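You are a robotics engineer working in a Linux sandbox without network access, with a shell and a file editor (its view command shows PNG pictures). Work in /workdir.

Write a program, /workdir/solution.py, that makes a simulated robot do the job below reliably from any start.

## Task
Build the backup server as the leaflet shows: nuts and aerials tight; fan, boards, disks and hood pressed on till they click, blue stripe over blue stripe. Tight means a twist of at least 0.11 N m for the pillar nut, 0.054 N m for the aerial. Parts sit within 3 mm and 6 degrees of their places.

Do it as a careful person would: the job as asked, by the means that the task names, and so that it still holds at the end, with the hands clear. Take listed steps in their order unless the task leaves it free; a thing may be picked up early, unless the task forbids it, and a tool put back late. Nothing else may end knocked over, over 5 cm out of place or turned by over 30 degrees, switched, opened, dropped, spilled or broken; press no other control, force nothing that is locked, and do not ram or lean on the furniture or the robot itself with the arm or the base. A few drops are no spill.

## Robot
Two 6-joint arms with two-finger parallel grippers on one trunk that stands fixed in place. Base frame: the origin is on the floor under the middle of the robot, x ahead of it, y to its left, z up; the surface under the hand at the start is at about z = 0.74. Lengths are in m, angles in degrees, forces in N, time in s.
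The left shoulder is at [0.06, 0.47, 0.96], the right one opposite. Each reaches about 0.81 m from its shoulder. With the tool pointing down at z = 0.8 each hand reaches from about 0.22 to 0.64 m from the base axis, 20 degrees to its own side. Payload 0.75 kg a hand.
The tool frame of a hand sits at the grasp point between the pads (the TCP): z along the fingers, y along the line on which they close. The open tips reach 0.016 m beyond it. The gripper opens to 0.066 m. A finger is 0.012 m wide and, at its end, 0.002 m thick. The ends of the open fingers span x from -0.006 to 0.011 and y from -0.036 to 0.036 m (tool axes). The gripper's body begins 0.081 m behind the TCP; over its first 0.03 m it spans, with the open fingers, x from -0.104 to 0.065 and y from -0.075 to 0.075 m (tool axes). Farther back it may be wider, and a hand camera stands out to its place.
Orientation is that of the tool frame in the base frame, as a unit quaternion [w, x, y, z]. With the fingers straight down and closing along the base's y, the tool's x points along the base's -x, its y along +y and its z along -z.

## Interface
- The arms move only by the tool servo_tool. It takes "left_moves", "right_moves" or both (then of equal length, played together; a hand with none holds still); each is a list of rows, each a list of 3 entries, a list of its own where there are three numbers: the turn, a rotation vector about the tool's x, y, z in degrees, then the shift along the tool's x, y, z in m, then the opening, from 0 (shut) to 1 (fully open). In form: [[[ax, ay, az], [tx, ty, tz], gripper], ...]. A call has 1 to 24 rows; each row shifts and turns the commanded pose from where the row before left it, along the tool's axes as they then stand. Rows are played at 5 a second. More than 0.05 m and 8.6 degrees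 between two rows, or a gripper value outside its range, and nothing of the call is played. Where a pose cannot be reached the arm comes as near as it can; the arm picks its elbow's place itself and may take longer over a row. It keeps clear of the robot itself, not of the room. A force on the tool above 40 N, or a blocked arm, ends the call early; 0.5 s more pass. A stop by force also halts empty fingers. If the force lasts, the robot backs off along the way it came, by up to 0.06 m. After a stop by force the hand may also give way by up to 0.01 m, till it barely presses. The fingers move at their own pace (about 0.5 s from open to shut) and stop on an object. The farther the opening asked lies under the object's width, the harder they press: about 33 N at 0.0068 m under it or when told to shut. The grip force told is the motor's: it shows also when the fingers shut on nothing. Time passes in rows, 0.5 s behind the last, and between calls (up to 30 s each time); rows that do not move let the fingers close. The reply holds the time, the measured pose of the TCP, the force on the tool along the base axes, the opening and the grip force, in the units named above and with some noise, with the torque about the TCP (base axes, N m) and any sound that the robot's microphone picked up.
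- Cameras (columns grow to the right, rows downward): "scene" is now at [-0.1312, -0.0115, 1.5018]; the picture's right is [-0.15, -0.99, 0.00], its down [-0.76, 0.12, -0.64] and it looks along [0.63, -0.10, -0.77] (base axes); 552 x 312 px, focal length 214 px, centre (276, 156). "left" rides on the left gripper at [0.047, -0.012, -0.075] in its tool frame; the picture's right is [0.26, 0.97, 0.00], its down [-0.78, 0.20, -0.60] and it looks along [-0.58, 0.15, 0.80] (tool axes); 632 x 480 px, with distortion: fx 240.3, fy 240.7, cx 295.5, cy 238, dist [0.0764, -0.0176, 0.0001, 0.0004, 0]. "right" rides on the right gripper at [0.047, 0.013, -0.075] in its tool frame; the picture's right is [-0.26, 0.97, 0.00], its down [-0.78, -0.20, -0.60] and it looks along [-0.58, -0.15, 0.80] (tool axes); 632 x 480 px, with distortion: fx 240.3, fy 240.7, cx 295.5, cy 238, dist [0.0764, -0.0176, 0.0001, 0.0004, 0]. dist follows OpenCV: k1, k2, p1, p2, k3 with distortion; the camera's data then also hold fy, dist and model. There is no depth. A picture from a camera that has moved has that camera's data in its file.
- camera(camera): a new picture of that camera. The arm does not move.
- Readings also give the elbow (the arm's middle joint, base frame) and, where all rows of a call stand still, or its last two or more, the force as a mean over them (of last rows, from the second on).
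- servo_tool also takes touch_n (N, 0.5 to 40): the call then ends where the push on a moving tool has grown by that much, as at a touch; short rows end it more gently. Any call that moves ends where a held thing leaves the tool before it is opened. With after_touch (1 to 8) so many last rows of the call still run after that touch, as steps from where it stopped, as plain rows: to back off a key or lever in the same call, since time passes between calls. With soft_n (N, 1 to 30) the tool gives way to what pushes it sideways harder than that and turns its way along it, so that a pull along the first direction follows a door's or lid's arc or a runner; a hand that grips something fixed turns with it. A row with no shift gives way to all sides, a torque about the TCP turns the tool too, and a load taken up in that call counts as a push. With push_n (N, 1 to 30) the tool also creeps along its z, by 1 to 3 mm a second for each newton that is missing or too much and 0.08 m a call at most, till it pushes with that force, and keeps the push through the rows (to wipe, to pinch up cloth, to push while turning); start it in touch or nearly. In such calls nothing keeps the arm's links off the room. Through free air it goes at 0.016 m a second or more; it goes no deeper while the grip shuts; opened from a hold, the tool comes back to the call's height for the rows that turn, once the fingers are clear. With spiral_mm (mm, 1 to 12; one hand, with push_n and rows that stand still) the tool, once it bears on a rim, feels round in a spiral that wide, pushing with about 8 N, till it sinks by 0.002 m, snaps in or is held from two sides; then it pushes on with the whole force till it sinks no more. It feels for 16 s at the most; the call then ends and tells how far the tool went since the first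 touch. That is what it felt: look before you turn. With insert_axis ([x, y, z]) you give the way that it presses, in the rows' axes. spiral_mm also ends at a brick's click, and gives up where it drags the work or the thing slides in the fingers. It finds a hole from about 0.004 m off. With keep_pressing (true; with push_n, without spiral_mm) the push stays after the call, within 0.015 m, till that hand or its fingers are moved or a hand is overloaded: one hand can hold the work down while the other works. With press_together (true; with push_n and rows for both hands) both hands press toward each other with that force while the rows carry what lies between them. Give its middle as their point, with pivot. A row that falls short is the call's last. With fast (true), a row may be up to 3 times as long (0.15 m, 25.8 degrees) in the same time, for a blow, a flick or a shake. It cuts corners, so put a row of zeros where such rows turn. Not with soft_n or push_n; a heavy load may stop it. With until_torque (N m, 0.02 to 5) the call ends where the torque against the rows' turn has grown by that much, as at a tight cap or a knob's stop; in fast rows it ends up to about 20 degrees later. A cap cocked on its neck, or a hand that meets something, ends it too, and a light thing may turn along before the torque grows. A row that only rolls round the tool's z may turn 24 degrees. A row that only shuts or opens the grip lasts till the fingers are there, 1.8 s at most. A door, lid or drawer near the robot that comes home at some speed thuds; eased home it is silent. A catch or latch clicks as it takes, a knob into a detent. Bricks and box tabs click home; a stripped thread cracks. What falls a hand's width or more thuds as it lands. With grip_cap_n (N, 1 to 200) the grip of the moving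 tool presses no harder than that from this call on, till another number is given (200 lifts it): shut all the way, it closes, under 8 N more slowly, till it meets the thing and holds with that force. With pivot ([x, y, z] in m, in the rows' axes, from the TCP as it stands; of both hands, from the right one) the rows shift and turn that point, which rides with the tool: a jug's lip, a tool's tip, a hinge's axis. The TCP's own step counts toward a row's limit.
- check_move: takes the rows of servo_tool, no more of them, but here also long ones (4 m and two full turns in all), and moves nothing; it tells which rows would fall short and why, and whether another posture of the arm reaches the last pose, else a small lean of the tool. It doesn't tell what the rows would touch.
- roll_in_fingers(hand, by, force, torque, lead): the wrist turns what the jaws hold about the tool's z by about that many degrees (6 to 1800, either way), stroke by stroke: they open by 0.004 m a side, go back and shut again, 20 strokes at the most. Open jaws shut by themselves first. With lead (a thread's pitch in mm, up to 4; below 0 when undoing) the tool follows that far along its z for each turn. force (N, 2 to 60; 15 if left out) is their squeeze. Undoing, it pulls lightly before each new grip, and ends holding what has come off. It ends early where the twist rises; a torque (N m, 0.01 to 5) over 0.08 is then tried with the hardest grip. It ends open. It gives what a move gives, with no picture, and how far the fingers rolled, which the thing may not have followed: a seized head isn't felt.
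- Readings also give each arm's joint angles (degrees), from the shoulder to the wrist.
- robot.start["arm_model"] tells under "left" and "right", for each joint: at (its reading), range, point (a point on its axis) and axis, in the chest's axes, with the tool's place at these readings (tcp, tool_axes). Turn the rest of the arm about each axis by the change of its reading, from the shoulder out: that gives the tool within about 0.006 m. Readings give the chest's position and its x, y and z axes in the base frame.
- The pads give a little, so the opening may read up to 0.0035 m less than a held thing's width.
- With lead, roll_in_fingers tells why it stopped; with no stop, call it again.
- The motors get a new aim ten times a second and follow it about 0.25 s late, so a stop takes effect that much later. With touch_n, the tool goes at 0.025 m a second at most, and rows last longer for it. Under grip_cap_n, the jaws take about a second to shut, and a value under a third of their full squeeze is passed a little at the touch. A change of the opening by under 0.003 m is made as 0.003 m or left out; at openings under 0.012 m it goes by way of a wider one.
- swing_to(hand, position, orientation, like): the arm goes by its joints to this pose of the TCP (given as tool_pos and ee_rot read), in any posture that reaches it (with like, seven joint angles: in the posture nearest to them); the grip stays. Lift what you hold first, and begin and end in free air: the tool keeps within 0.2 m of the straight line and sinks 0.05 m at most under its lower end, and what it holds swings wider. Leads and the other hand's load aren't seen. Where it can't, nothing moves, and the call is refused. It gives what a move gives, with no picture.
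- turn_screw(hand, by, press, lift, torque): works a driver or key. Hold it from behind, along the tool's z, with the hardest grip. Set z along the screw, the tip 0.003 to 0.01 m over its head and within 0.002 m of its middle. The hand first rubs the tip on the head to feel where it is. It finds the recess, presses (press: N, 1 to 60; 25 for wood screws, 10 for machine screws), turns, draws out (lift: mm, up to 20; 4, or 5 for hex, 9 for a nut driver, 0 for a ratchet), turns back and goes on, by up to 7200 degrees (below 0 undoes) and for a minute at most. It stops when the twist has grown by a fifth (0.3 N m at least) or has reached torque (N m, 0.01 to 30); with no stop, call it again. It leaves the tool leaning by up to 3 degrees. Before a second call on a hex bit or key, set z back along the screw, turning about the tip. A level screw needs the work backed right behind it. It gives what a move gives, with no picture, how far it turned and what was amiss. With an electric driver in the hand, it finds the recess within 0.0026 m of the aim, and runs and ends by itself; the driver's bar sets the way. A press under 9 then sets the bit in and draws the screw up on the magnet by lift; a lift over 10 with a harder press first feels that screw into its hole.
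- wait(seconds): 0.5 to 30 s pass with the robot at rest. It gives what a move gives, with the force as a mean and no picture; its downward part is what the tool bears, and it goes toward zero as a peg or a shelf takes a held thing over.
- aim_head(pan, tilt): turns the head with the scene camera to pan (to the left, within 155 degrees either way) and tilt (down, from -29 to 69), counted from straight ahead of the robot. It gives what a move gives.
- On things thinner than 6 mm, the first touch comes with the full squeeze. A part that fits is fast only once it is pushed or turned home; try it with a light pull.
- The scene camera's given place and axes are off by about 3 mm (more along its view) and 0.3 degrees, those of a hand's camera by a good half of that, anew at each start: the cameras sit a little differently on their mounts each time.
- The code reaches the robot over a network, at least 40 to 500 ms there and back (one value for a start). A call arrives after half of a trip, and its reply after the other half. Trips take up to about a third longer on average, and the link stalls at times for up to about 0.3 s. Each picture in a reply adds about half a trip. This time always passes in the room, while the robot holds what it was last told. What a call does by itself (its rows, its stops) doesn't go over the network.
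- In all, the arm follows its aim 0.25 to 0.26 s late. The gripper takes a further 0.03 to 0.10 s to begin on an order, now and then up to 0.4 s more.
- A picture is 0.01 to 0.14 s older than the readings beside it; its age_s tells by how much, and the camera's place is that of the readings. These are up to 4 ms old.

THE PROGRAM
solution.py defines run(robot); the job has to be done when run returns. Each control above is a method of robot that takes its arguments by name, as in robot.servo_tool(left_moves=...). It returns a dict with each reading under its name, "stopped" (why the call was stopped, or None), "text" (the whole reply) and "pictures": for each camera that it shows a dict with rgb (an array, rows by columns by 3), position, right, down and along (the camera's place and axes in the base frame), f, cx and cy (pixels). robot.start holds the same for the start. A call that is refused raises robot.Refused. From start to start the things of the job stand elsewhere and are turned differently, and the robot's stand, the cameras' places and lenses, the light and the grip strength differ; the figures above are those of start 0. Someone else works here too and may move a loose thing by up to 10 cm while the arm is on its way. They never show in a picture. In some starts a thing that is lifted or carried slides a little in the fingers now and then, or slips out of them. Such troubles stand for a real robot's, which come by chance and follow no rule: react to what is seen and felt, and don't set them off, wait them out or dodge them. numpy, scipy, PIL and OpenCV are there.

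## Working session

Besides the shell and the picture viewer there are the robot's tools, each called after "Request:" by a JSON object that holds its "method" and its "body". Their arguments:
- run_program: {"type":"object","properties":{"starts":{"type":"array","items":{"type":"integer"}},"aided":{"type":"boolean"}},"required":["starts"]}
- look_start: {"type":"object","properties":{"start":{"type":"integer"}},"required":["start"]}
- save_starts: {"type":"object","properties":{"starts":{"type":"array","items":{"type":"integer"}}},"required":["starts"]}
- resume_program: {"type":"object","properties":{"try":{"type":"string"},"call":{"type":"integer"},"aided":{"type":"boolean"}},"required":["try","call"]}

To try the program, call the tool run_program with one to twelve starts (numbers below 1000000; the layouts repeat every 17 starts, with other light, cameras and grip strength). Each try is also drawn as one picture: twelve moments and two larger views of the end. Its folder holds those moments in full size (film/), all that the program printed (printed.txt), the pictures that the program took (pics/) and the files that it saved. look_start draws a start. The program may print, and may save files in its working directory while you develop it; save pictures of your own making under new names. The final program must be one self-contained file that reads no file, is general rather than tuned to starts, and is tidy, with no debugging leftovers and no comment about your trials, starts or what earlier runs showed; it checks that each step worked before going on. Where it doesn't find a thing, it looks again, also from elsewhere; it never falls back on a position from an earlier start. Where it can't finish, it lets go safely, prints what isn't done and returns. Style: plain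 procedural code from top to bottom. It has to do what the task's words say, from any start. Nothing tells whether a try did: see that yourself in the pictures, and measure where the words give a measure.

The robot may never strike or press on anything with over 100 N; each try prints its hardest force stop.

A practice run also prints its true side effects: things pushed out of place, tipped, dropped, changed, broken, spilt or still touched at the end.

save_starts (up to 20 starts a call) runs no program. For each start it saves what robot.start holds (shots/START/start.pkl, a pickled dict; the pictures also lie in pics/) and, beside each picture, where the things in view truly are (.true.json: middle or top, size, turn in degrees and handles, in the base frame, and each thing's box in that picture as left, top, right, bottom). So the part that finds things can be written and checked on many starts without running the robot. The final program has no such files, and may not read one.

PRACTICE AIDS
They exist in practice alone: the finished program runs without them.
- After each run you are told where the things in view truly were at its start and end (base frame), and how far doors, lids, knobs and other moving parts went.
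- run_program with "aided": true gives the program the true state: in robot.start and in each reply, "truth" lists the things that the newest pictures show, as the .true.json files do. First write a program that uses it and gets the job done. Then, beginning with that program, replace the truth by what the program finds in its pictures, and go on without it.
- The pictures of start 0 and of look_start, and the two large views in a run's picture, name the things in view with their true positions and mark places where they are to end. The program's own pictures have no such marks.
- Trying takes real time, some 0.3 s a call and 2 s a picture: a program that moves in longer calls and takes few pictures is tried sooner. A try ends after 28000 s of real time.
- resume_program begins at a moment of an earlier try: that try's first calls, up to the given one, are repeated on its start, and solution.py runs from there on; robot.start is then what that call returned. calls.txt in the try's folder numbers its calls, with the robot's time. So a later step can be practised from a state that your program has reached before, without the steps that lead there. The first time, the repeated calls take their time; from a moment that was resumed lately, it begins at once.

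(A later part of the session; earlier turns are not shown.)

```bash
cd /workdir && cat src/10_* src/15_* src/20_* src/25_*
```

```text
import numpy as np
import cv2
from scipy.spatial import ConvexHull
from scipy.spatial.transform import Rotation

MM = 0.001
DEG = np.pi / 180
TABLE_Z = 0.74
HANDS = ("left", "right")
X, Y, Z = np.eye(3)


# ---------------------------------------------------------------- frames

def turn(axis, angle):
    """The rotation about a unit axis; an array of angles gives an array of rotations."""
    cross = np.array([[0, -axis[2], axis[1]], [axis[2], 0, -axis[0]], [-axis[1], axis[0], 0]])
    angle = np.asarray(angle)[..., None, None]
    return np.eye(3) + np.sin(angle) * cross + (1 - np.cos(angle)) * (cross @ cross)


def frame(R=np.eye(3), p=(0, 0, 0)):
    T = np.tile(np.eye(4), np.broadcast_shapes(np.shape(R)[:-2], np.shape(p)[:-1]) + (1, 1))
    T[..., :3, :3] = R
    T[..., :3, 3] = p
    return T


def shift(x=0.0, y=0.0, z=0.0):
    return frame(p=(x, y, z))


def spin(axis, angle):
    return frame(turn(axis, angle))


def flat(x, y, yaw, z=TABLE_Z):
    return frame(turn(Z, yaw), (x, y, z))


def above(pose, height):
    return shift(z=height) @ pose


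def inverse(T):
    return frame(T[:3, :3].T, -T[:3, :3].T @ T[:3, 3])


def apply(T, points):
    return np.asarray(points) @ T[:3, :3].T + T[:3, 3]


def from_twist(v):
    return frame(Rotation.from_rotvec(v[..., 3:]).as_matrix(), v[..., :3])


def to_twist(T):
    return np.r_[T[:3, 3], Rotation.from_matrix(T[:3, :3]).as_rotvec()]


def adjoint(T):
    """Takes a twist in the frame T to the same twist in T's parent frame."""
    R = T[:3, :3]
    return np.block([[R, np.cross(T[:3, 3], R.T).T], [np.zeros((3, 3)), R]])


def heading(T):
    return np.arctan2(T[1, 0], T[0, 0])


def wrap(angle):
    return (angle + np.pi) % (2 * np.pi) - np.pi


def norm(v):
    return np.linalg.norm(v, axis=-1)


def unit(v):
    return v / np.maximum(norm(v), 1e-12)[..., None]


# ---------------------------------------------------------------- the arm's build

SHOULDERS = {"left": np.array([0.06, 0.47, 0.96]), "right": np.array([0.06, -0.47, 0.96])}
JOINT_SIGNS = {"left": np.array([-1, 1, 1, -1, 1, -1]), "right": np.ones(6)}
JOINT_AXES = (Z, Y, Y, Z, Y, Z)
LINKS = ((0, 0, 0), (0, 0, 0), (0.0595, 0, 0.3), (0, 0, 0.3), (0, 0, 0), (0, 0, 0))
UPPER_ARM, ELBOW_OFFSET, FOREARM, HAND_LENGTH = np.hypot(0.0595, 0.3), np.arctan2(0.0595, 0.3), 0.3, 0.1998
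JOINT_LOW = np.array([-150, -70, 33, -125, 12, -168]) * DEG
JOINT_HIGH = np.array([150, 68, 160, 125, 120, 168]) * DEG
STIFFNESS = np.array([43, 265, 227, 42, 45, 10.4])
DOWN = np.diag([-1.0, 1, -1])


def joint_frames(hand, joints):
    frames = [frame(p=SHOULDERS[hand])]
    for axis, link, angle in zip(JOINT_AXES, LINKS, joints):
        frames.append(frames[-1] @ frame(turn(axis, angle), link))
    return frames[1:]


def tool_pose(hand, joints):
    return joint_frames(hand, joints)[-1] @ shift(z=HAND_LENGTH)


def jacobian(hand, joints):
    """Shift and turn of the TCP (base axes) for a turn of each joint."""
    frames = joint_frames(hand, joints)
    tcp = apply(frames[-1], HAND_LENGTH * Z)
    axes = np.array([T[:3, :3] @ axis for T, axis in zip(frames, JOINT_AXES)])
    return np.r_[np.cross(axes, tcp - [T[:3, 3] for T in frames]).T, axes.T]


def joints_for(hand, pose):
    """Joint angles for one pose of the tool or for an array of poses."""
    wrist = pose[..., :3, 3] - HAND_LENGTH * pose[..., :3, 2] - SHOULDERS[hand]
    bend = np.arccos(np.clip((norm(wrist) ** 2 - UPPER_ARM ** 2 - FOREARM ** 2) / (2 * UPPER_ARM * FOREARM), -1, 1))
    upper = (np.arctan2(norm(wrist[..., :2]), wrist[..., 2])
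             - np.arctan2(FOREARM * np.sin(bend), UPPER_ARM + FOREARM * np.cos(bend)))
    waist = np.arctan2(wrist[..., 1], wrist[..., 0])
    rest = np.swapaxes(turn(Z, waist) @ turn(Y, upper + bend), -1, -2) @ pose[..., :3, :3]
    return np.stack([waist, upper - ELBOW_OFFSET, bend + ELBOW_OFFSET, np.arctan2(rest[..., 1, 2], rest[..., 0, 2]),
                     np.arccos(np.clip(rest[..., 2, 2], -1, 1)), np.arctan2(rest[..., 2, 1], -rest[..., 2, 0])], -1)


def joint_room(joints):
    """How far the joint nearest to a limit is from it; below zero, the posture is out of reach."""
    return np.minimum(joints - JOINT_LOW, JOINT_HIGH - joints).min(-1)


# ---------------------------------------------------------------- solids

# Colour of a face that looks up, colour of one that looks sideways, and how far its brightness may stray.
LOOKS = {
    "table": ((175, 177, 170), (175, 177, 170), 25),
    "floor": ((45, 45, 48), (45, 45, 48), 100),
    "black": ((52, 52, 52), (20, 20, 20), 8),
    "board": ((38, 92, 58), (25, 70, 38), 8),
    "dark": ((22, 22, 22), (15, 15, 15), 5),
    "gold": ((195, 160, 70), (195, 160, 70), 10),
    "white": ((195, 193, 175), (75, 78, 62), 10),
    "blue": ((45, 72, 125), (18, 38, 68), 5),
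    "red": ((150, 42, 42), (105, 25, 25), 10),
    "wood": ((180, 142, 98), (110, 80, 48), 10),
    "hood": ((122, 130, 143), (58, 58, 60), 10),
    "grey": ((78, 78, 78), (26, 26, 26), 8),
    "brass": ((165, 130, 35), (135, 105, 20), 30),
    "steel": ((190, 190, 190), (115, 115, 112), 60),
    "lid": ((205, 205, 205), (40, 80, 52), 30),
    "azure": ((70, 100, 170), (30, 45, 90), 8),
    "fins": ((60, 60, 60), (105, 105, 102), 50),
    "chip": ((45, 42, 40), (45, 38, 30), 10),
    "green": ((62, 135, 90), (25, 70, 38), 12),
    "finger": ((22, 22, 22), (22, 22, 22), 10),
}


def block(x, y, half_x, half_y, z0, z1, look, seen=1.0):
    """A box, in mm. `seen` is the share of its edges to look for; with 0 it only hides what lies behind it."""
    return [dict(middle=np.array([x, y, (z0 + z1) / 2]) * MM, half=np.array([half_x, half_y, (z1 - z0) / 2]) * MM,
                 look=look, seen=seen, taper=None)]


def rod(x, y, radius, z0, z1, look, seen=1.0, taper=1.0):
    return [dict(block(x, y, radius, radius, z0, z1, look, seen)[0], taper=taper)]


def fence(x, y, half_x, half_y, wall, z0, z1, look):
    """Four walls round a rectangle with these outer measures."""
    return [solid for s in (-1, 1) for solid in
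            block(x + s * (half_x - wall / 2), y, wall / 2, half_y, z0, z1, look)
            + block(x, y + s * (half_y - wall / 2), half_x - wall, wall / 2, z0, z1, look)]


def circle(count):
    angles = np.arange(count) * 2 * np.pi / count
    return np.c_[np.cos(angles), np.sin(angles), np.zeros(count)]


def solid_corners(solid):
    if "corners" in solid:
        return solid["corners"]
    if solid["taper"] is None:
        corners = np.array([[x, y, z] for x in (-1, 1) for y in (-1, 1) for z in (-1, 1)])
    else:
        corners = np.r_[circle(14) - Z, circle(14) * solid["taper"] + Z]
    return solid["middle"] + corners * solid["half"]


def solid_edges(solid):
    """Points along the edges of a solid, and the step from each to the next."""
    if not solid["seen"]:
        return np.zeros((0, 3)), np.zeros((0, 3))
    half, points, steps = solid["half"], [], []
    if solid["taper"] is None:
        for a, b, c in ((0, 1, 2), (1, 2, 0), (2, 0, 1)):
            count = int(2 * half[a] / (1.5 * MM))
            along = np.outer((np.arange(count) + 0.5) * 2 / max(count, 1) - 1, np.eye(3)[a])
            for side in (np.eye(3)[b] * i + np.eye(3)[c] * j for i in (-1, 1) for j in (-1, 1)):
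                points.append(along + side)
                steps.append(np.tile(np.eye(3)[a] * 2 / max(count, 1), (count, 1)))
    else:
        ring = circle(max(12, int(2 * np.pi * half[0] / (1.5 * MM))))
        for size, end in ((1.0, -Z), (solid["taper"], Z)):
            points.append(ring * size + end)
            steps.append(np.cross(Z, ring) * size * 2 * np.pi / len(ring))
    return solid["middle"] + np.vstack(points) * half, np.vstack(steps) * half


def rod_outline(solid, eye):
    """Points along the two outlines of a rod, as seen from `eye`."""
    middle, half = solid["middle"], solid["half"]
    count = int(2 * half[2] / (1.5 * MM))
    apart = (eye - middle) / half
    slope, mean = (solid["taper"] - 1) / 2, (solid["taper"] + 1) / 2
    cosine = (mean + slope * apart[2]) / max(norm(apart[:2]), 1e-9)
    if count == 0 or abs(cosine) > 0.9:
        return np.zeros((0, 3)), np.zeros((0, 3))
    height = np.tile((np.arange(count) + 0.5) * 2 / count - 1, 2)[:, None]
    angle = np.arctan2(apart[1], apart[0]) + np.repeat([-1, 1], count) * np.arccos(cosine)
    out = np.c_[np.cos(angle), np.sin(angle), np.zeros(2 * count)]
    return middle + (out * (mean + slope * height) + Z * height) * half, (out * slope + Z) * half * 2 / count


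def make_shape(solids):
    planes = [np.unique(ConvexHull(solid_corners(s)).equations.round(7), axis=0) for s in solids]
    edges = [solid_edges(s) for s in solids]
    corners = np.vstack([solid_corners(s) for s in solids])
    return dict(solids=solids, planes=np.vstack(planes), first=np.cumsum([0] + [len(p) for p in planes])[:-1],
                points=np.vstack([e[0] for e in edges]), steps=np.vstack([e[1] for e in edges]),
                owner=np.concatenate([np.full(len(e[0]), i) for i, e in enumerate(edges)]),
                looks=np.array([np.hstack(LOOKS[s["look"]]) for s in solids], float),
                seen=np.array([s["seen"] for s in solids], float), low=corners.min(0), high=corners.max(0))


def hull(corners, look):
    """A convex solid round these corners (mm) that only hides things."""
    return [dict(corners=np.array(corners, float) * MM, look=look, seen=0, taper=None)]


def finger_shape(side):
    """A finger in the tool's axes, with its pad in the plane y = 0."""
    wedge = [(9, -0.3, 17.3), (-2.4, -0.3, 17.3), (9, 1.5, 17.3), (25.5, 1, -42), (21, 30, -45),
             (-24, 5, -45), (-22, 30, -45), (-15, -0.3, -56)]
    base = [(x, y, z) for y in (3.5, 26) for x, z in ((23, -40.5), (28.5, -45), (29.5, -51), (23, -72), (-25, -72), (-25, -45))]
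    return make_shape([s for part in (wedge, base) for s in hull(np.array(part) * (1, side, 1), "finger")])


FINGERS = {side: finger_shape(side) for side in (-1, 1)}
FLOOR = make_shape(block(-400, 0, 400, 900, -3, -2, "floor", 0))
HAND_BODY = make_shape(block(0, 0, 30, 80, -111, -79, "finger", 0) + block(-21, 0, 88, 30, -130, -75, "finger", 0)
                       + block(0, 0, 45, 45, -250, -111, "finger", 0))


# ---------------------------------------------------------------- the parts, in mm, from the middle of their underside

SIDES = (-1, 1)


def case_solids():
    solids = block(0, 0, 98.5, 73.5, 2.3, 8.7, "black") + fence(0, 0, 94.6, 69.6, 2.2, 8.7, 21.3, "black")
    solids += block(0, 0, 92.4, 67.4, 8, 12.3, "board", 0) + block(0, -73.5, 30, 0.2, 5, 8.5, "blue")
    solids += block(-33, 0, 22.15, 22.15, 12.3, 16.9, "black") + block(-33, 0, 15.15, 15.15, 16.8, 17, "gold")
    for i in SIDES:
        for j in SIDES:
            solids += block(-33 + i * 20.9, j * 16.2, 1.25, 6, 17, 19.9, "black", 0)
            solids += block(-33 + i * 16.2, j * 20.9, 6, 1.25, 17, 19.9, "black", 0)
        solids += rod(-33, i * 44, 4.3, 12.3, 21.6, "brass", 0) + rod(-33, i * 44, 1.6, 21.6, 32.6, "steel")
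    solids += fence(-68.1, -55, 17.85, 4.85, 2.55, 12.3, 19.5, "blue")
    for memory, disk in ((-79, 45), (13, 77)):
        solids += fence(memory, 0, 4.8, 37.7, 2.5, 12.3, 19.5, "white") + fence(disk, 0, 7.85, 53.2, 2.5, 12.3, 29.5, "black")
    return solids


def hood_solids():
    solids = block(0, 0, 98.5, 73.5, 0, 86, "hood") + block(0, 0, 39.15, 7.1, 86, 103.4, "grey")
    for i in SIDES:
        solids += rod(i * 75, 52, 5, 86, 88.9, "brass", 0.4) + rod(i * 75, 52, 2.7, 88.9, 94.9, "brass")
    for x in np.linspace(-81.8, -16.75, 16):
        solids += block(x, -38.5, 1.05, 20.85, 86, 86.05, "grey", 0.25)
    return solids


def sink_solids():
    solids = block(0, 0, 23.2, 23.8, 0, 22, "fins")
    for x in np.linspace(-22.3, 22.3, 13):
        solids += block(x, 0, 0.9, 23.8, 22, 22.3, "steel", 0.15)
    for j in SIDES:
        solids += block(0, j * 24.7, 23, 0.8, 22.3, 25.9, "steel") + block(0, j * 37.6, 7.65, 14, 0, 4, "steel")
        solids += rod(0, j * 44, 2.85, 4, 4.05, "grey")
    return solids


def card_holder_solids():
    solids = block(0, 0, 45, 132.5, 0, 14, "wood") + fence(0, -112.6, 20, 6.6, 4, 14, 20.6, "wood")
    for i in SIDES:
        solids += fence(i * 22.2, -49.2, 6.6, 40.15, 4, 14, 20.6, "wood") + fence(i * 22.2, 68.3, 9.5, 55.1, 4, 14, 27.3, "wood")
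    return solids


def peg_holder_solids():
    return (block(0, 0, 115, 25, 0, 14, "wood") + block(-87, 0, 12, 12, 14, 22, "wood", 0)
            + [s for x in (-39.5, 5.5, 50.5, 95.5) for s in rod(x, 0, 1.7, 14, 22, "wood", 0)])


def memory_solids():
    return block(0, 0, 0.85, 35, 0, 30, "green") + [s for y in (-25.7, -8.57, 8.57, 25.7)
                                                    for s in block(0, y, 2.1, 6.45, 7.2, 26.9, "chip")]


SHAPES = {kind: make_shape(solids) for kind, solids in {
    "case": case_solids(),
    "shaded case": (block(0, 0, 98.5, 73.5, 2.3, 8.7, "dark") + block(0, 0, 94.6, 69.6, 8.7, 21.3, "dark")
                    + block(0, -73.5, 30, 0.2, 5, 8.5, "blue")),
    "hood": hood_solids(),
    "heat sink": sink_solids(),
    "card holder": card_holder_solids(),
    "peg holder": peg_holder_solids(),
    "memory": memory_solids(),
    "processor": block(0, 0, 19, 19, 0.4, 1, "board") + block(0, 0, 16, 16, 1, 4.7, "lid"),
    "fan": block(0, 0, 23, 23, 0, 12, "grey") + rod(0, 0, 20.9, 12, 12.05, "red", 0.5),
    "nut": rod(0, 0, 4.5, 0.2, 22.5, "brass") + rod(0, 0, 7.4, 22.5, 33.6, "brass"),
    "wireless card": block(0, 0, 15, 0.8, 0, 32, "azure") + block(0, 0, 11.2, 1.8, 7, 28.5, "steel"),
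    "disk": block(0, 0, 5, 50, 0, 70, "steel") + block(0, 0, 5.05, 40.5, 52.7, 64.1, "red", 0.5),
    "aerial": rod(0, 0, 6.8, 0, 20.5, "black") + rod(0, 0, 6.25, 20.5, 84.3, "black", taper=0.63),
}.items()}


def at(x, y, z):
    return shift(x * MM, y * MM, z * MM)


# Where the holders keep their parts, and where the leaflet puts each part: (on what, where).
STORES = {
    "processor": ("peg holder", at(-87.3, 0, 21.2)),
    "aerial 1": ("peg holder", at(50.5, 0, 14)),
    "aerial 2": ("peg holder", at(95.5, 0, 14)),
    "wireless card": ("card holder", at(0, -112.5, 13.6)),
    "memory 1": ("card holder", at(-22.2, -49.1, 13.6)),
    "memory 2": ("card holder", at(22.2, -49.1, 13.6)),
    "disk 1": ("card holder", at(-22.2, 68.5, 13.4)),
    "disk 2": ("card holder", at(22.2, 68.5, 13.4)),
}
SEATS = {
    "processor": ("case", at(-33, 0, 17)),
    "heat sink": ("case", at(-33, 0, 22)),
    "nut 1": ("case", at(-33, -44, 26)),
    "nut 2": ("case", at(-33, 44, 26)),
    "fan": ("heat sink", at(0, 0, 22.3)),
    "wireless card": ("case", at(-68.05, -55, 12.4)),
    "memory 1": ("case", at(-79, 0, 12.4)),
    "memory 2": ("case", at(13, 0, 12.4)),
    "disk 1": ("case", at(45, 0, 12.4)),
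    "disk 2": ("case", at(77, 0, 12.4)),
    "hood": ("case", at(0, 0, 8.7)),
    "aerial 1": ("hood", at(-75, 52, 88.9)),
    "aerial 2": ("hood", at(75, 52, 88.9)),
}
RODS = ("nut", "aerial")
EDGE_ON = ("wireless card", "memory", "disk", "case")
HOLDERS = ("card holder", "peg holder")
LARGE = ("case", "hood") + HOLDERS
THINGS = ("case",) + HOLDERS + tuple(SEATS)


def kind_of(name):
    return name.rstrip(" 12")


def shape_of(name):
    return SHAPES[kind_of(name)]
```

```bash
cd /workdir && cat src/30_* src/35_*
```

```text
# ---------------------------------------------------------------- pictures

# Shadows change brightness but not colour, so a change of colour counts for more.
COLOUR_FIRST = (1.8 * np.eye(3) - 1.1 / 3).astype(np.float32)


def make_view(picture):
    image = cv2.GaussianBlur(picture["rgb"].astype(np.float32), (0, 0), 0.6)
    axes = Rotation.from_matrix(np.array([picture["right"], picture["down"], picture["along"]]).T).as_matrix()
    return dict(rgb=picture["rgb"], image=image, told=frame(axes, picture["position"]),
                focal=np.array([picture["f"], picture.get("fy", picture["f"])]),
                centre=np.array([picture["cx"], picture["cy"]]), dist=np.array(picture.get("dist", [0.0] * 5), float),
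                gain=np.percentile(image[::4, ::4].reshape(-1, 3), 88, axis=0) / LOOKS["table"][0])


def project(view, points):
    """Pixels of points that are given in the camera's frame."""
    k1, k2, p1, p2, k3 = view["dist"]
    depth = np.maximum(points[..., 2], 1e-3)
    x, y = points[..., 0] / depth, points[..., 1] / depth
    r2 = np.minimum(x * x + y * y, 3.5)
    scale = 1 + r2 * (k1 + r2 * (k2 + r2 * k3))
    return np.stack([x * scale + 2 * p1 * x * y + p2 * (r2 + 2 * x * x),
                     y * scale + 2 * p2 * x * y + p1 * (r2 + 2 * y * y)], -1) * view["focal"] + view["centre"]


def in_picture(view, pixels, margin=3):
    rows, columns = view["image"].shape[:2]
    return ((pixels >= margin) & (pixels < np.array([columns, rows]) - 1 - margin)).all(-1)


def sample(image, pixels):
    pixels = np.clip(pixels, -1e4, 1e4).astype(np.float32)
    return cv2.remap(image, pixels[..., 0], pixels[..., 1], cv2.INTER_LINEAR, borderMode=cv2.BORDER_REPLICATE)


def cast(rays, bodies, up):
    """What rays from the camera meet first: depth, colour and how far that may stray.

    bodies: (shape, pose in the camera's frame). up: the vertical in the camera's frame.
    """
    depth = np.full(len(rays), np.inf)
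    colour = np.tile(np.array(LOOKS["table"][0], float), (len(rays), 1))
    stray = np.full(len(rays), float(LOOKS["table"][2]))
    for shape, pose in bodies:
        eye = inverse(pose)[:3, 3]
        ways = rays @ pose[:3, :3]
        ways[np.abs(ways) < 1e-9] = 1e-9
        a, b = (shape["low"] - eye) / ways, (shape["high"] - eye) / ways
        near = np.flatnonzero(np.maximum(np.minimum(a, b).max(1), 0) < np.maximum(a, b).min(1))
        if not len(near):
            continue
        normals = shape["planes"][:, :3].astype(np.float32)
        facing = ways[near].astype(np.float32) @ normals.T
        facing[np.abs(facing) < 1e-9] = 1e-9
        reach = -(normals @ eye + shape["planes"][:, 3]).astype(np.float32) / facing
        entries = np.where(facing < 0, reach, -np.inf)
        enter = np.maximum.reduceat(entries, shape["first"], axis=1)
        leave = np.minimum.reduceat(np.where(facing > 0, reach, np.inf), shape["first"], axis=1)
        enter[(enter > leave) | (enter < 0)] = np.inf
        solid, hit = enter.argmin(1), enter.min(1)
        first = hit < depth[near]
        face = (entries[first] == hit[first, None]).argmax(1)
        level = np.clip(normals[face] @ (up @ pose[:3, :3]), 0, 1)[:, None]
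        looks = shape["looks"][solid[first]]
        depth[near[first]] = hit[first]
        colour[near[first]] = looks[:, :3] * level + looks[:, 3:6] * (1 - level)
        stray[near[first]] = looks[:, 6]
    return depth, colour, stray


def visible_edges(view, shape, pose, bodies, up, spacing=4.0, most=500):
    """Edge points of a shape that the picture should show, with the change of colour across each."""
    points, steps, owner = [shape["points"]], [shape["steps"]], [shape["owner"]]
    for i, solid in enumerate(shape["solids"]):
        if solid["seen"] and solid["taper"] is not None:
            outline = rod_outline(solid, inverse(pose)[:3, 3])
            points, steps, owner = points + [outline[0]], steps + [outline[1]], owner + [np.full(len(outline[0]), i)]
    points, steps, owner = np.vstack(points), np.vstack(steps), np.concatenate(owner)
    seen = apply(pose, points)
    pixels = project(view, seen)
    length = norm(project(view, apply(pose, points + steps)) - pixels)
    length *= in_picture(view, pixels) & (seen[:, 2] > 0.015)
    density = shape["seen"][owner]
    share = np.minimum(length / max(spacing, length @ density / (5 * most)), 1) * density
    keep = np.flatnonzero(np.diff(np.floor(np.cumsum(share)), prepend=0) > 0)
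    rays = seen[keep] / seen[keep, 2:]
    clear = cast(rays, bodies, up)[0] > seen[keep, 2] - 0.4 * MM
    keep, rays = keep[clear], rays[clear]
    way = steps[keep] @ pose[:3, :3].T
    way = unit(way - rays * way[:, 2:])
    aside = np.c_[-way[:, 1], way[:, 0], np.zeros(len(way))] / view["focal"][0]
    depth, colour, stray = (v.reshape(4, len(keep), *v.shape[1:]) for v in
                            cast(np.vstack([rays + aside * d for d in (-0.6, 0.6, -2, 2)]), bodies, up))
    sharp, wide, stray = colour[1] - colour[0], colour[3] - colour[2], np.hypot(stray[0], stray[1])
    change = (sharp + wide) / 2
    good = (norm(sharp) > 22) & (norm(change) > 22) & ((sharp * wide).sum(1) > 0.3 * norm(sharp) ** 2)
    good &= depth[:2].min(0) > seen[keep, 2] * 0.96
    good &= depth[2:].min(0) > seen[keep, 2] * 0.85
    keep = keep[good]
    return dict(points=points[keep], steps=steps[keep], owner=owner[keep], change=change[good] * view["gain"],
                signed=norm(change[good]) > 1.9 * stray[good])


def edge_pixels(view, edges, pose):
    pixels = project(view, apply(pose, edges["points"]))
    way = unit(project(view, apply(pose, edges["points"] + 0.2 * edges["steps"])) - pixels)
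    return pixels, np.c_[-way[:, 1], way[:, 0]]


def edge_answer(edges, slope):
    """How well colour slopes (edge, trial, rgb) agree with the change expected at each edge; 1 is in full."""
    change, slope = edges["change"] @ COLOUR_FIRST, slope @ COLOUR_FIRST
    size = norm(change)[:, None]
    along = np.einsum("etc,ec->et", slope, change) / size
    along = np.where(edges["signed"][:, None], along, np.abs(along))
    return np.maximum(along, 0) ** 2 / (norm(slope) + 1e-6) / (0.075 * size + 4)


def find_edges(view, edges, pose, reach):
    """Adds to `edges` the best few places across each at which the picture shows such a change."""
    pixels, normals = edge_pixels(view, edges, pose)
    offsets = np.arange(-reach - 1, reach + 1.01, 0.5)
    line = pixels[:, None] + offsets[:, None] * normals[:, None]
    way = np.c_[normals[:, 1], -normals[:, 0]][:, None]
    profile = sum(sample(view["image"], line + way * d) for d in (-1.0, 0.0, 1.0)) / 3
    answer = edge_answer(edges, profile[:, 2:] - profile[:, :-2])
    left, middle, right = answer[:, :-2], answer[:, 1:-1], answer[:, 2:]
    peaks = np.where((middle > left) & (middle >= right) & (middle > 0.25), middle, 0)
    places = offsets[2:-2] + 0.25 * (left - right) / np.minimum(left + right - 2 * middle, -1e-6)
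    best = np.argsort(-peaks, axis=1)[:, :4]
    strength = np.take_along_axis(peaks, best, 1)
    edges.update(pixels=pixels, normals=normals, places=np.take_along_axis(places, best, 1),
                 strength=np.tanh(strength) * np.sqrt(strength / (strength[:, :1] + 1e-9)))


def edge_misfit(view, edges, pose, width):
    """Each edge's distance to its likeliest match, its weight, and how a twist of the shape changes that distance."""
    seen = apply(pose, edges["points"])
    pixels = project(view, seen)
    gaps = edges["places"] - ((pixels - edges["pixels"]) * edges["normals"]).sum(1)[:, None]
    weights = edges["strength"] / (1 + (gaps / width) ** 2) ** 2
    best = weights.argmax(1)[:, None]
    slope = np.stack([((project(view, seen + axis * 1e-5) - pixels) * edges["normals"]).sum(1) / 1e-5
                      for axis in pose[:3, :3].T], 1)
    return (np.take_along_axis(gaps, best, 1)[:, 0], np.take_along_axis(weights, best, 1)[:, 0],
            np.c_[slope, np.cross(edges["points"], slope)])


def slopes(view):
    """Colour slopes along the columns and the rows, smoothed for a coarse search."""
    if "slopes" not in view:
        smooth = cv2.GaussianBlur(view["image"], (0, 0), 0.9)
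        view["slopes"] = [cv2.Sobel(smooth, cv2.CV_32F, dx, 1 - dx, scale=0.18) for dx in (1, 0)]
    return view["slopes"]


def score_poses(view, edges, poses, most=130):
    """For each pose of the shape, the share of its edges that the picture bears out."""
    edges = {key: value[::max(1, len(value) // most)] for key, value in edges.items()}
    scores = []
    for batch in np.array_split(np.asarray(poses, np.float32), len(poses) // 1500 + 1):
        seen = np.einsum("tij,ej->eti", batch[:, :3, :3], edges["points"], optimize=True) + batch[:, :3, 3]
        pixels = project(view, seen)
        way = np.einsum("tij,ej->eti", batch[:, :3, :3], edges["steps"], optimize=True)
        way = unit(way[..., :2] - seen[..., :2] * way[..., 2:] / seen[..., 2:])
        across, down = (sample(slope, pixels) for slope in slopes(view))
        answer = edge_answer(edges, down * way[..., :1] - across * way[..., 1:])
        scores.append((np.tanh(answer) * in_picture(view, pixels)).mean(0))
    return np.concatenate(scores)


def moved_poses(pose, twists):
    steps = np.tile(np.eye(4), (len(twists), 1, 1))
    steps[:, :3, :3] = Rotation.from_rotvec(twists[:, 3:]).as_matrix()
    steps[:, :3, 3] = twists[:, :3]
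    return pose @ steps


def likely_twists(view, edges, pose, doubt, count=4):
    """Tries a grid over the three ways in which the doubt moves the edges most, and gives the best few twists."""
    values, vectors = np.linalg.eigh(doubt)
    root = vectors * np.sqrt(np.maximum(values, 0))
    pixels, normals = edge_pixels(view, edges, pose)
    effect = np.stack([((project(view, apply(pose @ from_twist(way * 0.01), edges["points"])) - pixels) * normals).sum(1)
                       for way in root.T], 1) * 100
    sizes, ways = np.linalg.svd(effect / np.sqrt(len(effect)), full_matrices=False)[1:]
    pitch = max(1.3, (np.prod(np.maximum(6 * sizes[:3], 1.3)) / 9000) ** (1 / 3))
    axes = [np.arange(-int(3 * size / pitch), int(3 * size / pitch) + 1) * pitch for size in sizes[:3]]
    grid = np.stack(np.meshgrid(*axes), -1).reshape(-1, 3)
    grid = grid[norm(grid / sizes[:3]) <= 3.01]
    twists = (grid / sizes[:3]) @ ways[:3] @ root.T
    scores = score_poses(view, edges, moved_poses(pose, twists)) - 0.004 * norm(grid / sizes[:3]) ** 2
    best = []
    while len(best) < count and scores.max() > (0.8 * top if best else -1):
        i = scores.argmax()
        top = top if best else scores[i]
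        best.append(twists[i])
        scores[norm(grid - grid[i]) < 2.2 * pitch] = -1
    return best


def settle_twist(view, edges, pose, twist, trust, reach):
    """Pulls the shape's edges onto the picture's. Gives the twist, what the picture says about it, and the share found."""
    find_edges(view, edges, pose @ from_twist(twist), reach)
    worth = min(1.0, 150 / len(edges["points"])) / 0.7 ** 2
    for width in [w for w in (4, 3, 2, 1.5, 1.2, 1, 1) if w < reach]:
        gaps, weights, slope = edge_misfit(view, edges, pose @ from_twist(twist), width)
        told = slope.T @ (slope * weights[:, None]) * worth
        twist = twist + np.linalg.solve(told + trust, slope.T @ (weights * gaps) * worth - trust @ twist)
    return twist, told, weights.mean()


def fit_shape(view, shape, pose, doubt, bodies, up):
    """Finds a shape near `pose` (camera frame), with `doubt` the covariance of the twist that takes it to the truth."""
    edges = visible_edges(view, shape, pose, bodies + [(shape, pose)], up, spacing=3.0)
    if len(edges["points"]) < 12:
        return None
    trust = np.linalg.inv(doubt)
    trials = [settle_twist(view, dict(edges), pose, twist, trust, 5) for twist in likely_twists(view, edges, pose, doubt)]
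    twist = max(trials, key=lambda t: t[2] - 0.003 * t[0] @ trust @ t[0])[0]
    found = pose @ from_twist(twist)
    edges = visible_edges(view, shape, found, bodies + [(shape, found)], up, spacing=3.0)
    if len(edges["points"]) < 12:
        return None
    twist, told, share = settle_twist(view, edges, pose, twist, trust, 3)
    return dict(twist=twist, told=told, trust=trust, share=share, edges=edges, pose=pose @ from_twist(twist),
                surprise=np.sqrt(twist @ trust @ twist))


# ---------------------------------------------------------------- what is known of the room

# Hands, cameras and things hang in one tree of frames. One Kalman filter holds the doubt about all of them,
# and about the offsets of the joints, by which a hand truly lies some degrees from where it is read.

MOUNTS = {"left": from_twist(np.array([0.04705, -0.01249, -0.07465, -0.54422, -0.41868, 1.26413])),
          "right": from_twist(np.array([0.04719, 0.01224, -0.07577, -0.44837, -0.58196, 1.75971]))}
STATES = [hand + part for hand in HANDS for part in ("", " joints", " camera")] + list(THINGS)
SLOT = {name: slice(6 * i, 6 * i + 6) for i, name in enumerate(STATES)}
DOUBT = np.zeros((6 * len(STATES), 6 * len(STATES)))
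NODES = {}


def spread(shifts, turns):
    """The covariance of a twist, from its deviations in mm and degrees."""
    return np.diag(np.r_[np.ones(3) * shifts * MM, np.ones(3) * turns * DEG] ** 2)


def spread_about(centre, shifts, turns):
    """The same, where the deviations are given along and about the axes of the frame `centre`."""
    return adjoint(centre) @ spread(shifts, turns) @ adjoint(centre).T


WOBBLE = spread(0.9, 0.3)
MOUNT_DOUBT = spread((1.2, 1.2, 2.3), 0.22)
OFFSETS_DOUBT = np.diag((np.array([1.2, 0.5, 0.5, 2.5, 2.0, 2.5]) * DEG) ** 2)


def note(name, parent, pose, doubt):
    """Starts afresh with a thing that lies at `pose` in its parent's frame."""
    NODES[name] = dict(parent=parent, pose=pose)
    DOUBT[SLOT[name]] = DOUBT[:, SLOT[name]] = 0
    loosen(name, doubt)


def loosen(name, doubt):
    DOUBT[SLOT[name], SLOT[name]] += doubt


def pose_of(name):
    if name is None:
        return np.eye(4)
    node = NODES[name]
    if name in HANDS:
        return tool_pose(name, node["joints"] + node["offsets"]) @ node["pose"]
    return pose_of(node["parent"]) @ node["pose"]


def between(base, name):
    return inverse(pose_of(base)) @ pose_of(name)


def sway(name):
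    """How the filter's states move a frame, as a twist in that frame."""
    slope = np.zeros((6, len(DOUBT)))
    if name is None:
        return slope
    node = NODES[name]
    if name in HANDS:
        slope[:, SLOT[name + " joints"]] = np.kron(np.eye(2), pose_of(name)[:3, :3].T) @ jacobian(name, node["joints"] + node["offsets"])
    else:
        slope = adjoint(inverse(node["pose"])) @ sway(node["parent"])
    slope[:, SLOT[name]] += np.eye(6)
    return slope


def sway_between(base, name):
    return sway(name) - adjoint(between(name, base)) @ sway(base)


def doubt_between(base, name):
    slope = sway_between(base, name)
    return slope @ DOUBT @ slope.T


def learn(base, name, told, pull):
    """Takes in a measure of one frame from another: its information matrix, and that times the twist measured."""
    slope = sway_between(base, name)
    gain = DOUBT @ slope.T @ np.linalg.inv(np.eye(6) + told @ slope @ DOUBT @ slope.T)
    change = gain @ pull
    DOUBT[:] -= gain @ told @ slope @ DOUBT
    DOUBT[:] = (DOUBT + DOUBT.T) / 2
    for key, node in NODES.items():
        node["pose"] = node["pose"] @ from_twist(change[SLOT[key]])
    for hand in HANDS:
        NODES[hand]["offsets"] += change[SLOT[hand + " joints"]]


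def insist(base, name, pose, doubt):
    """Takes in that a thing lies at `pose` in the frame of `base`, give or take `doubt`."""
    told = np.linalg.inv(doubt)
    learn(base, name, told, told @ to_twist(between(name, base) @ pose))


def attach(name, parent):
    """From now on the thing moves with this parent."""
    change = np.eye(len(DOUBT))
    change[SLOT[name]] = sway_between(parent, name)
    DOUBT[:] = change @ DOUBT @ change.T
    NODES[name].update(pose=between(parent, name), parent=parent)


def reframe(name, offset):
    """Moves a thing's frame by this offset, with its doubt."""
    change = np.eye(len(DOUBT))
    change[SLOT[name], SLOT[name]] = adjoint(inverse(offset))
    DOUBT[:] = change @ DOUBT @ change.T
    NODES[name]["pose"] = NODES[name]["pose"] @ offset


def rides_on(name, base):
    return name == base or (name in NODES and rides_on(NODES[name]["parent"], base))


def root_of(name):
    """The thing that this one rides on and that itself stands on the table or is in a hand."""
    parent = NODES[name]["parent"]
    return root_of(parent) if parent in THINGS else name


def in_place(name):
    return name in NODES and NODES[name]["parent"] == SEATS[name][0]


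def held_by(hand):
    return next((name for name in THINGS if name in NODES and NODES[name]["parent"] == hand), None)


def holder_of(name):
    return next((hand for hand in HANDS if held_by(hand) == name), None)


def other(hand):
    return HANDS[1 - HANDS.index(hand)]


def stand_at(hand, joints):
    """Notes new joint readings. The farther the hand has gone, the less its small stray is still the same."""
    node = NODES[hand]
    gone = norm(to_twist(inverse(tool_pose(hand, node["joints"])) @ tool_pose(hand, joints)) * (1, 1, 1, 0.12, 0.12, 0.12))
    kept = np.exp(-(gone / 0.2) ** 1.5)
    DOUBT[SLOT[hand]] *= kept
    DOUBT[:, SLOT[hand]] *= kept
    loosen(hand, (1 - kept ** 2) * WOBBLE)
    node.update(joints=joints, pose=from_twist(kept * to_twist(node["pose"])))


def readings_for(hand, pose):
    """The joint readings at which the hand truly has this pose (or these poses)."""
    return joints_for(hand, pose @ inverse(NODES[hand]["pose"])) - NODES[hand]["offsets"]


def note_hands():
    NODES.clear()
    for hand in HANDS:
        note(hand, None, np.eye(4), WOBBLE)
        note(hand + " camera", hand, MOUNTS[hand], MOUNT_DOUBT)
        NODES[hand].update(joints=np.zeros(6), offsets=np.zeros(6))
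        DOUBT[SLOT[hand + " joints"]] = DOUBT[:, SLOT[hand + " joints"]] = 0
        loosen(hand + " joints", OFFSETS_DOUBT)
```

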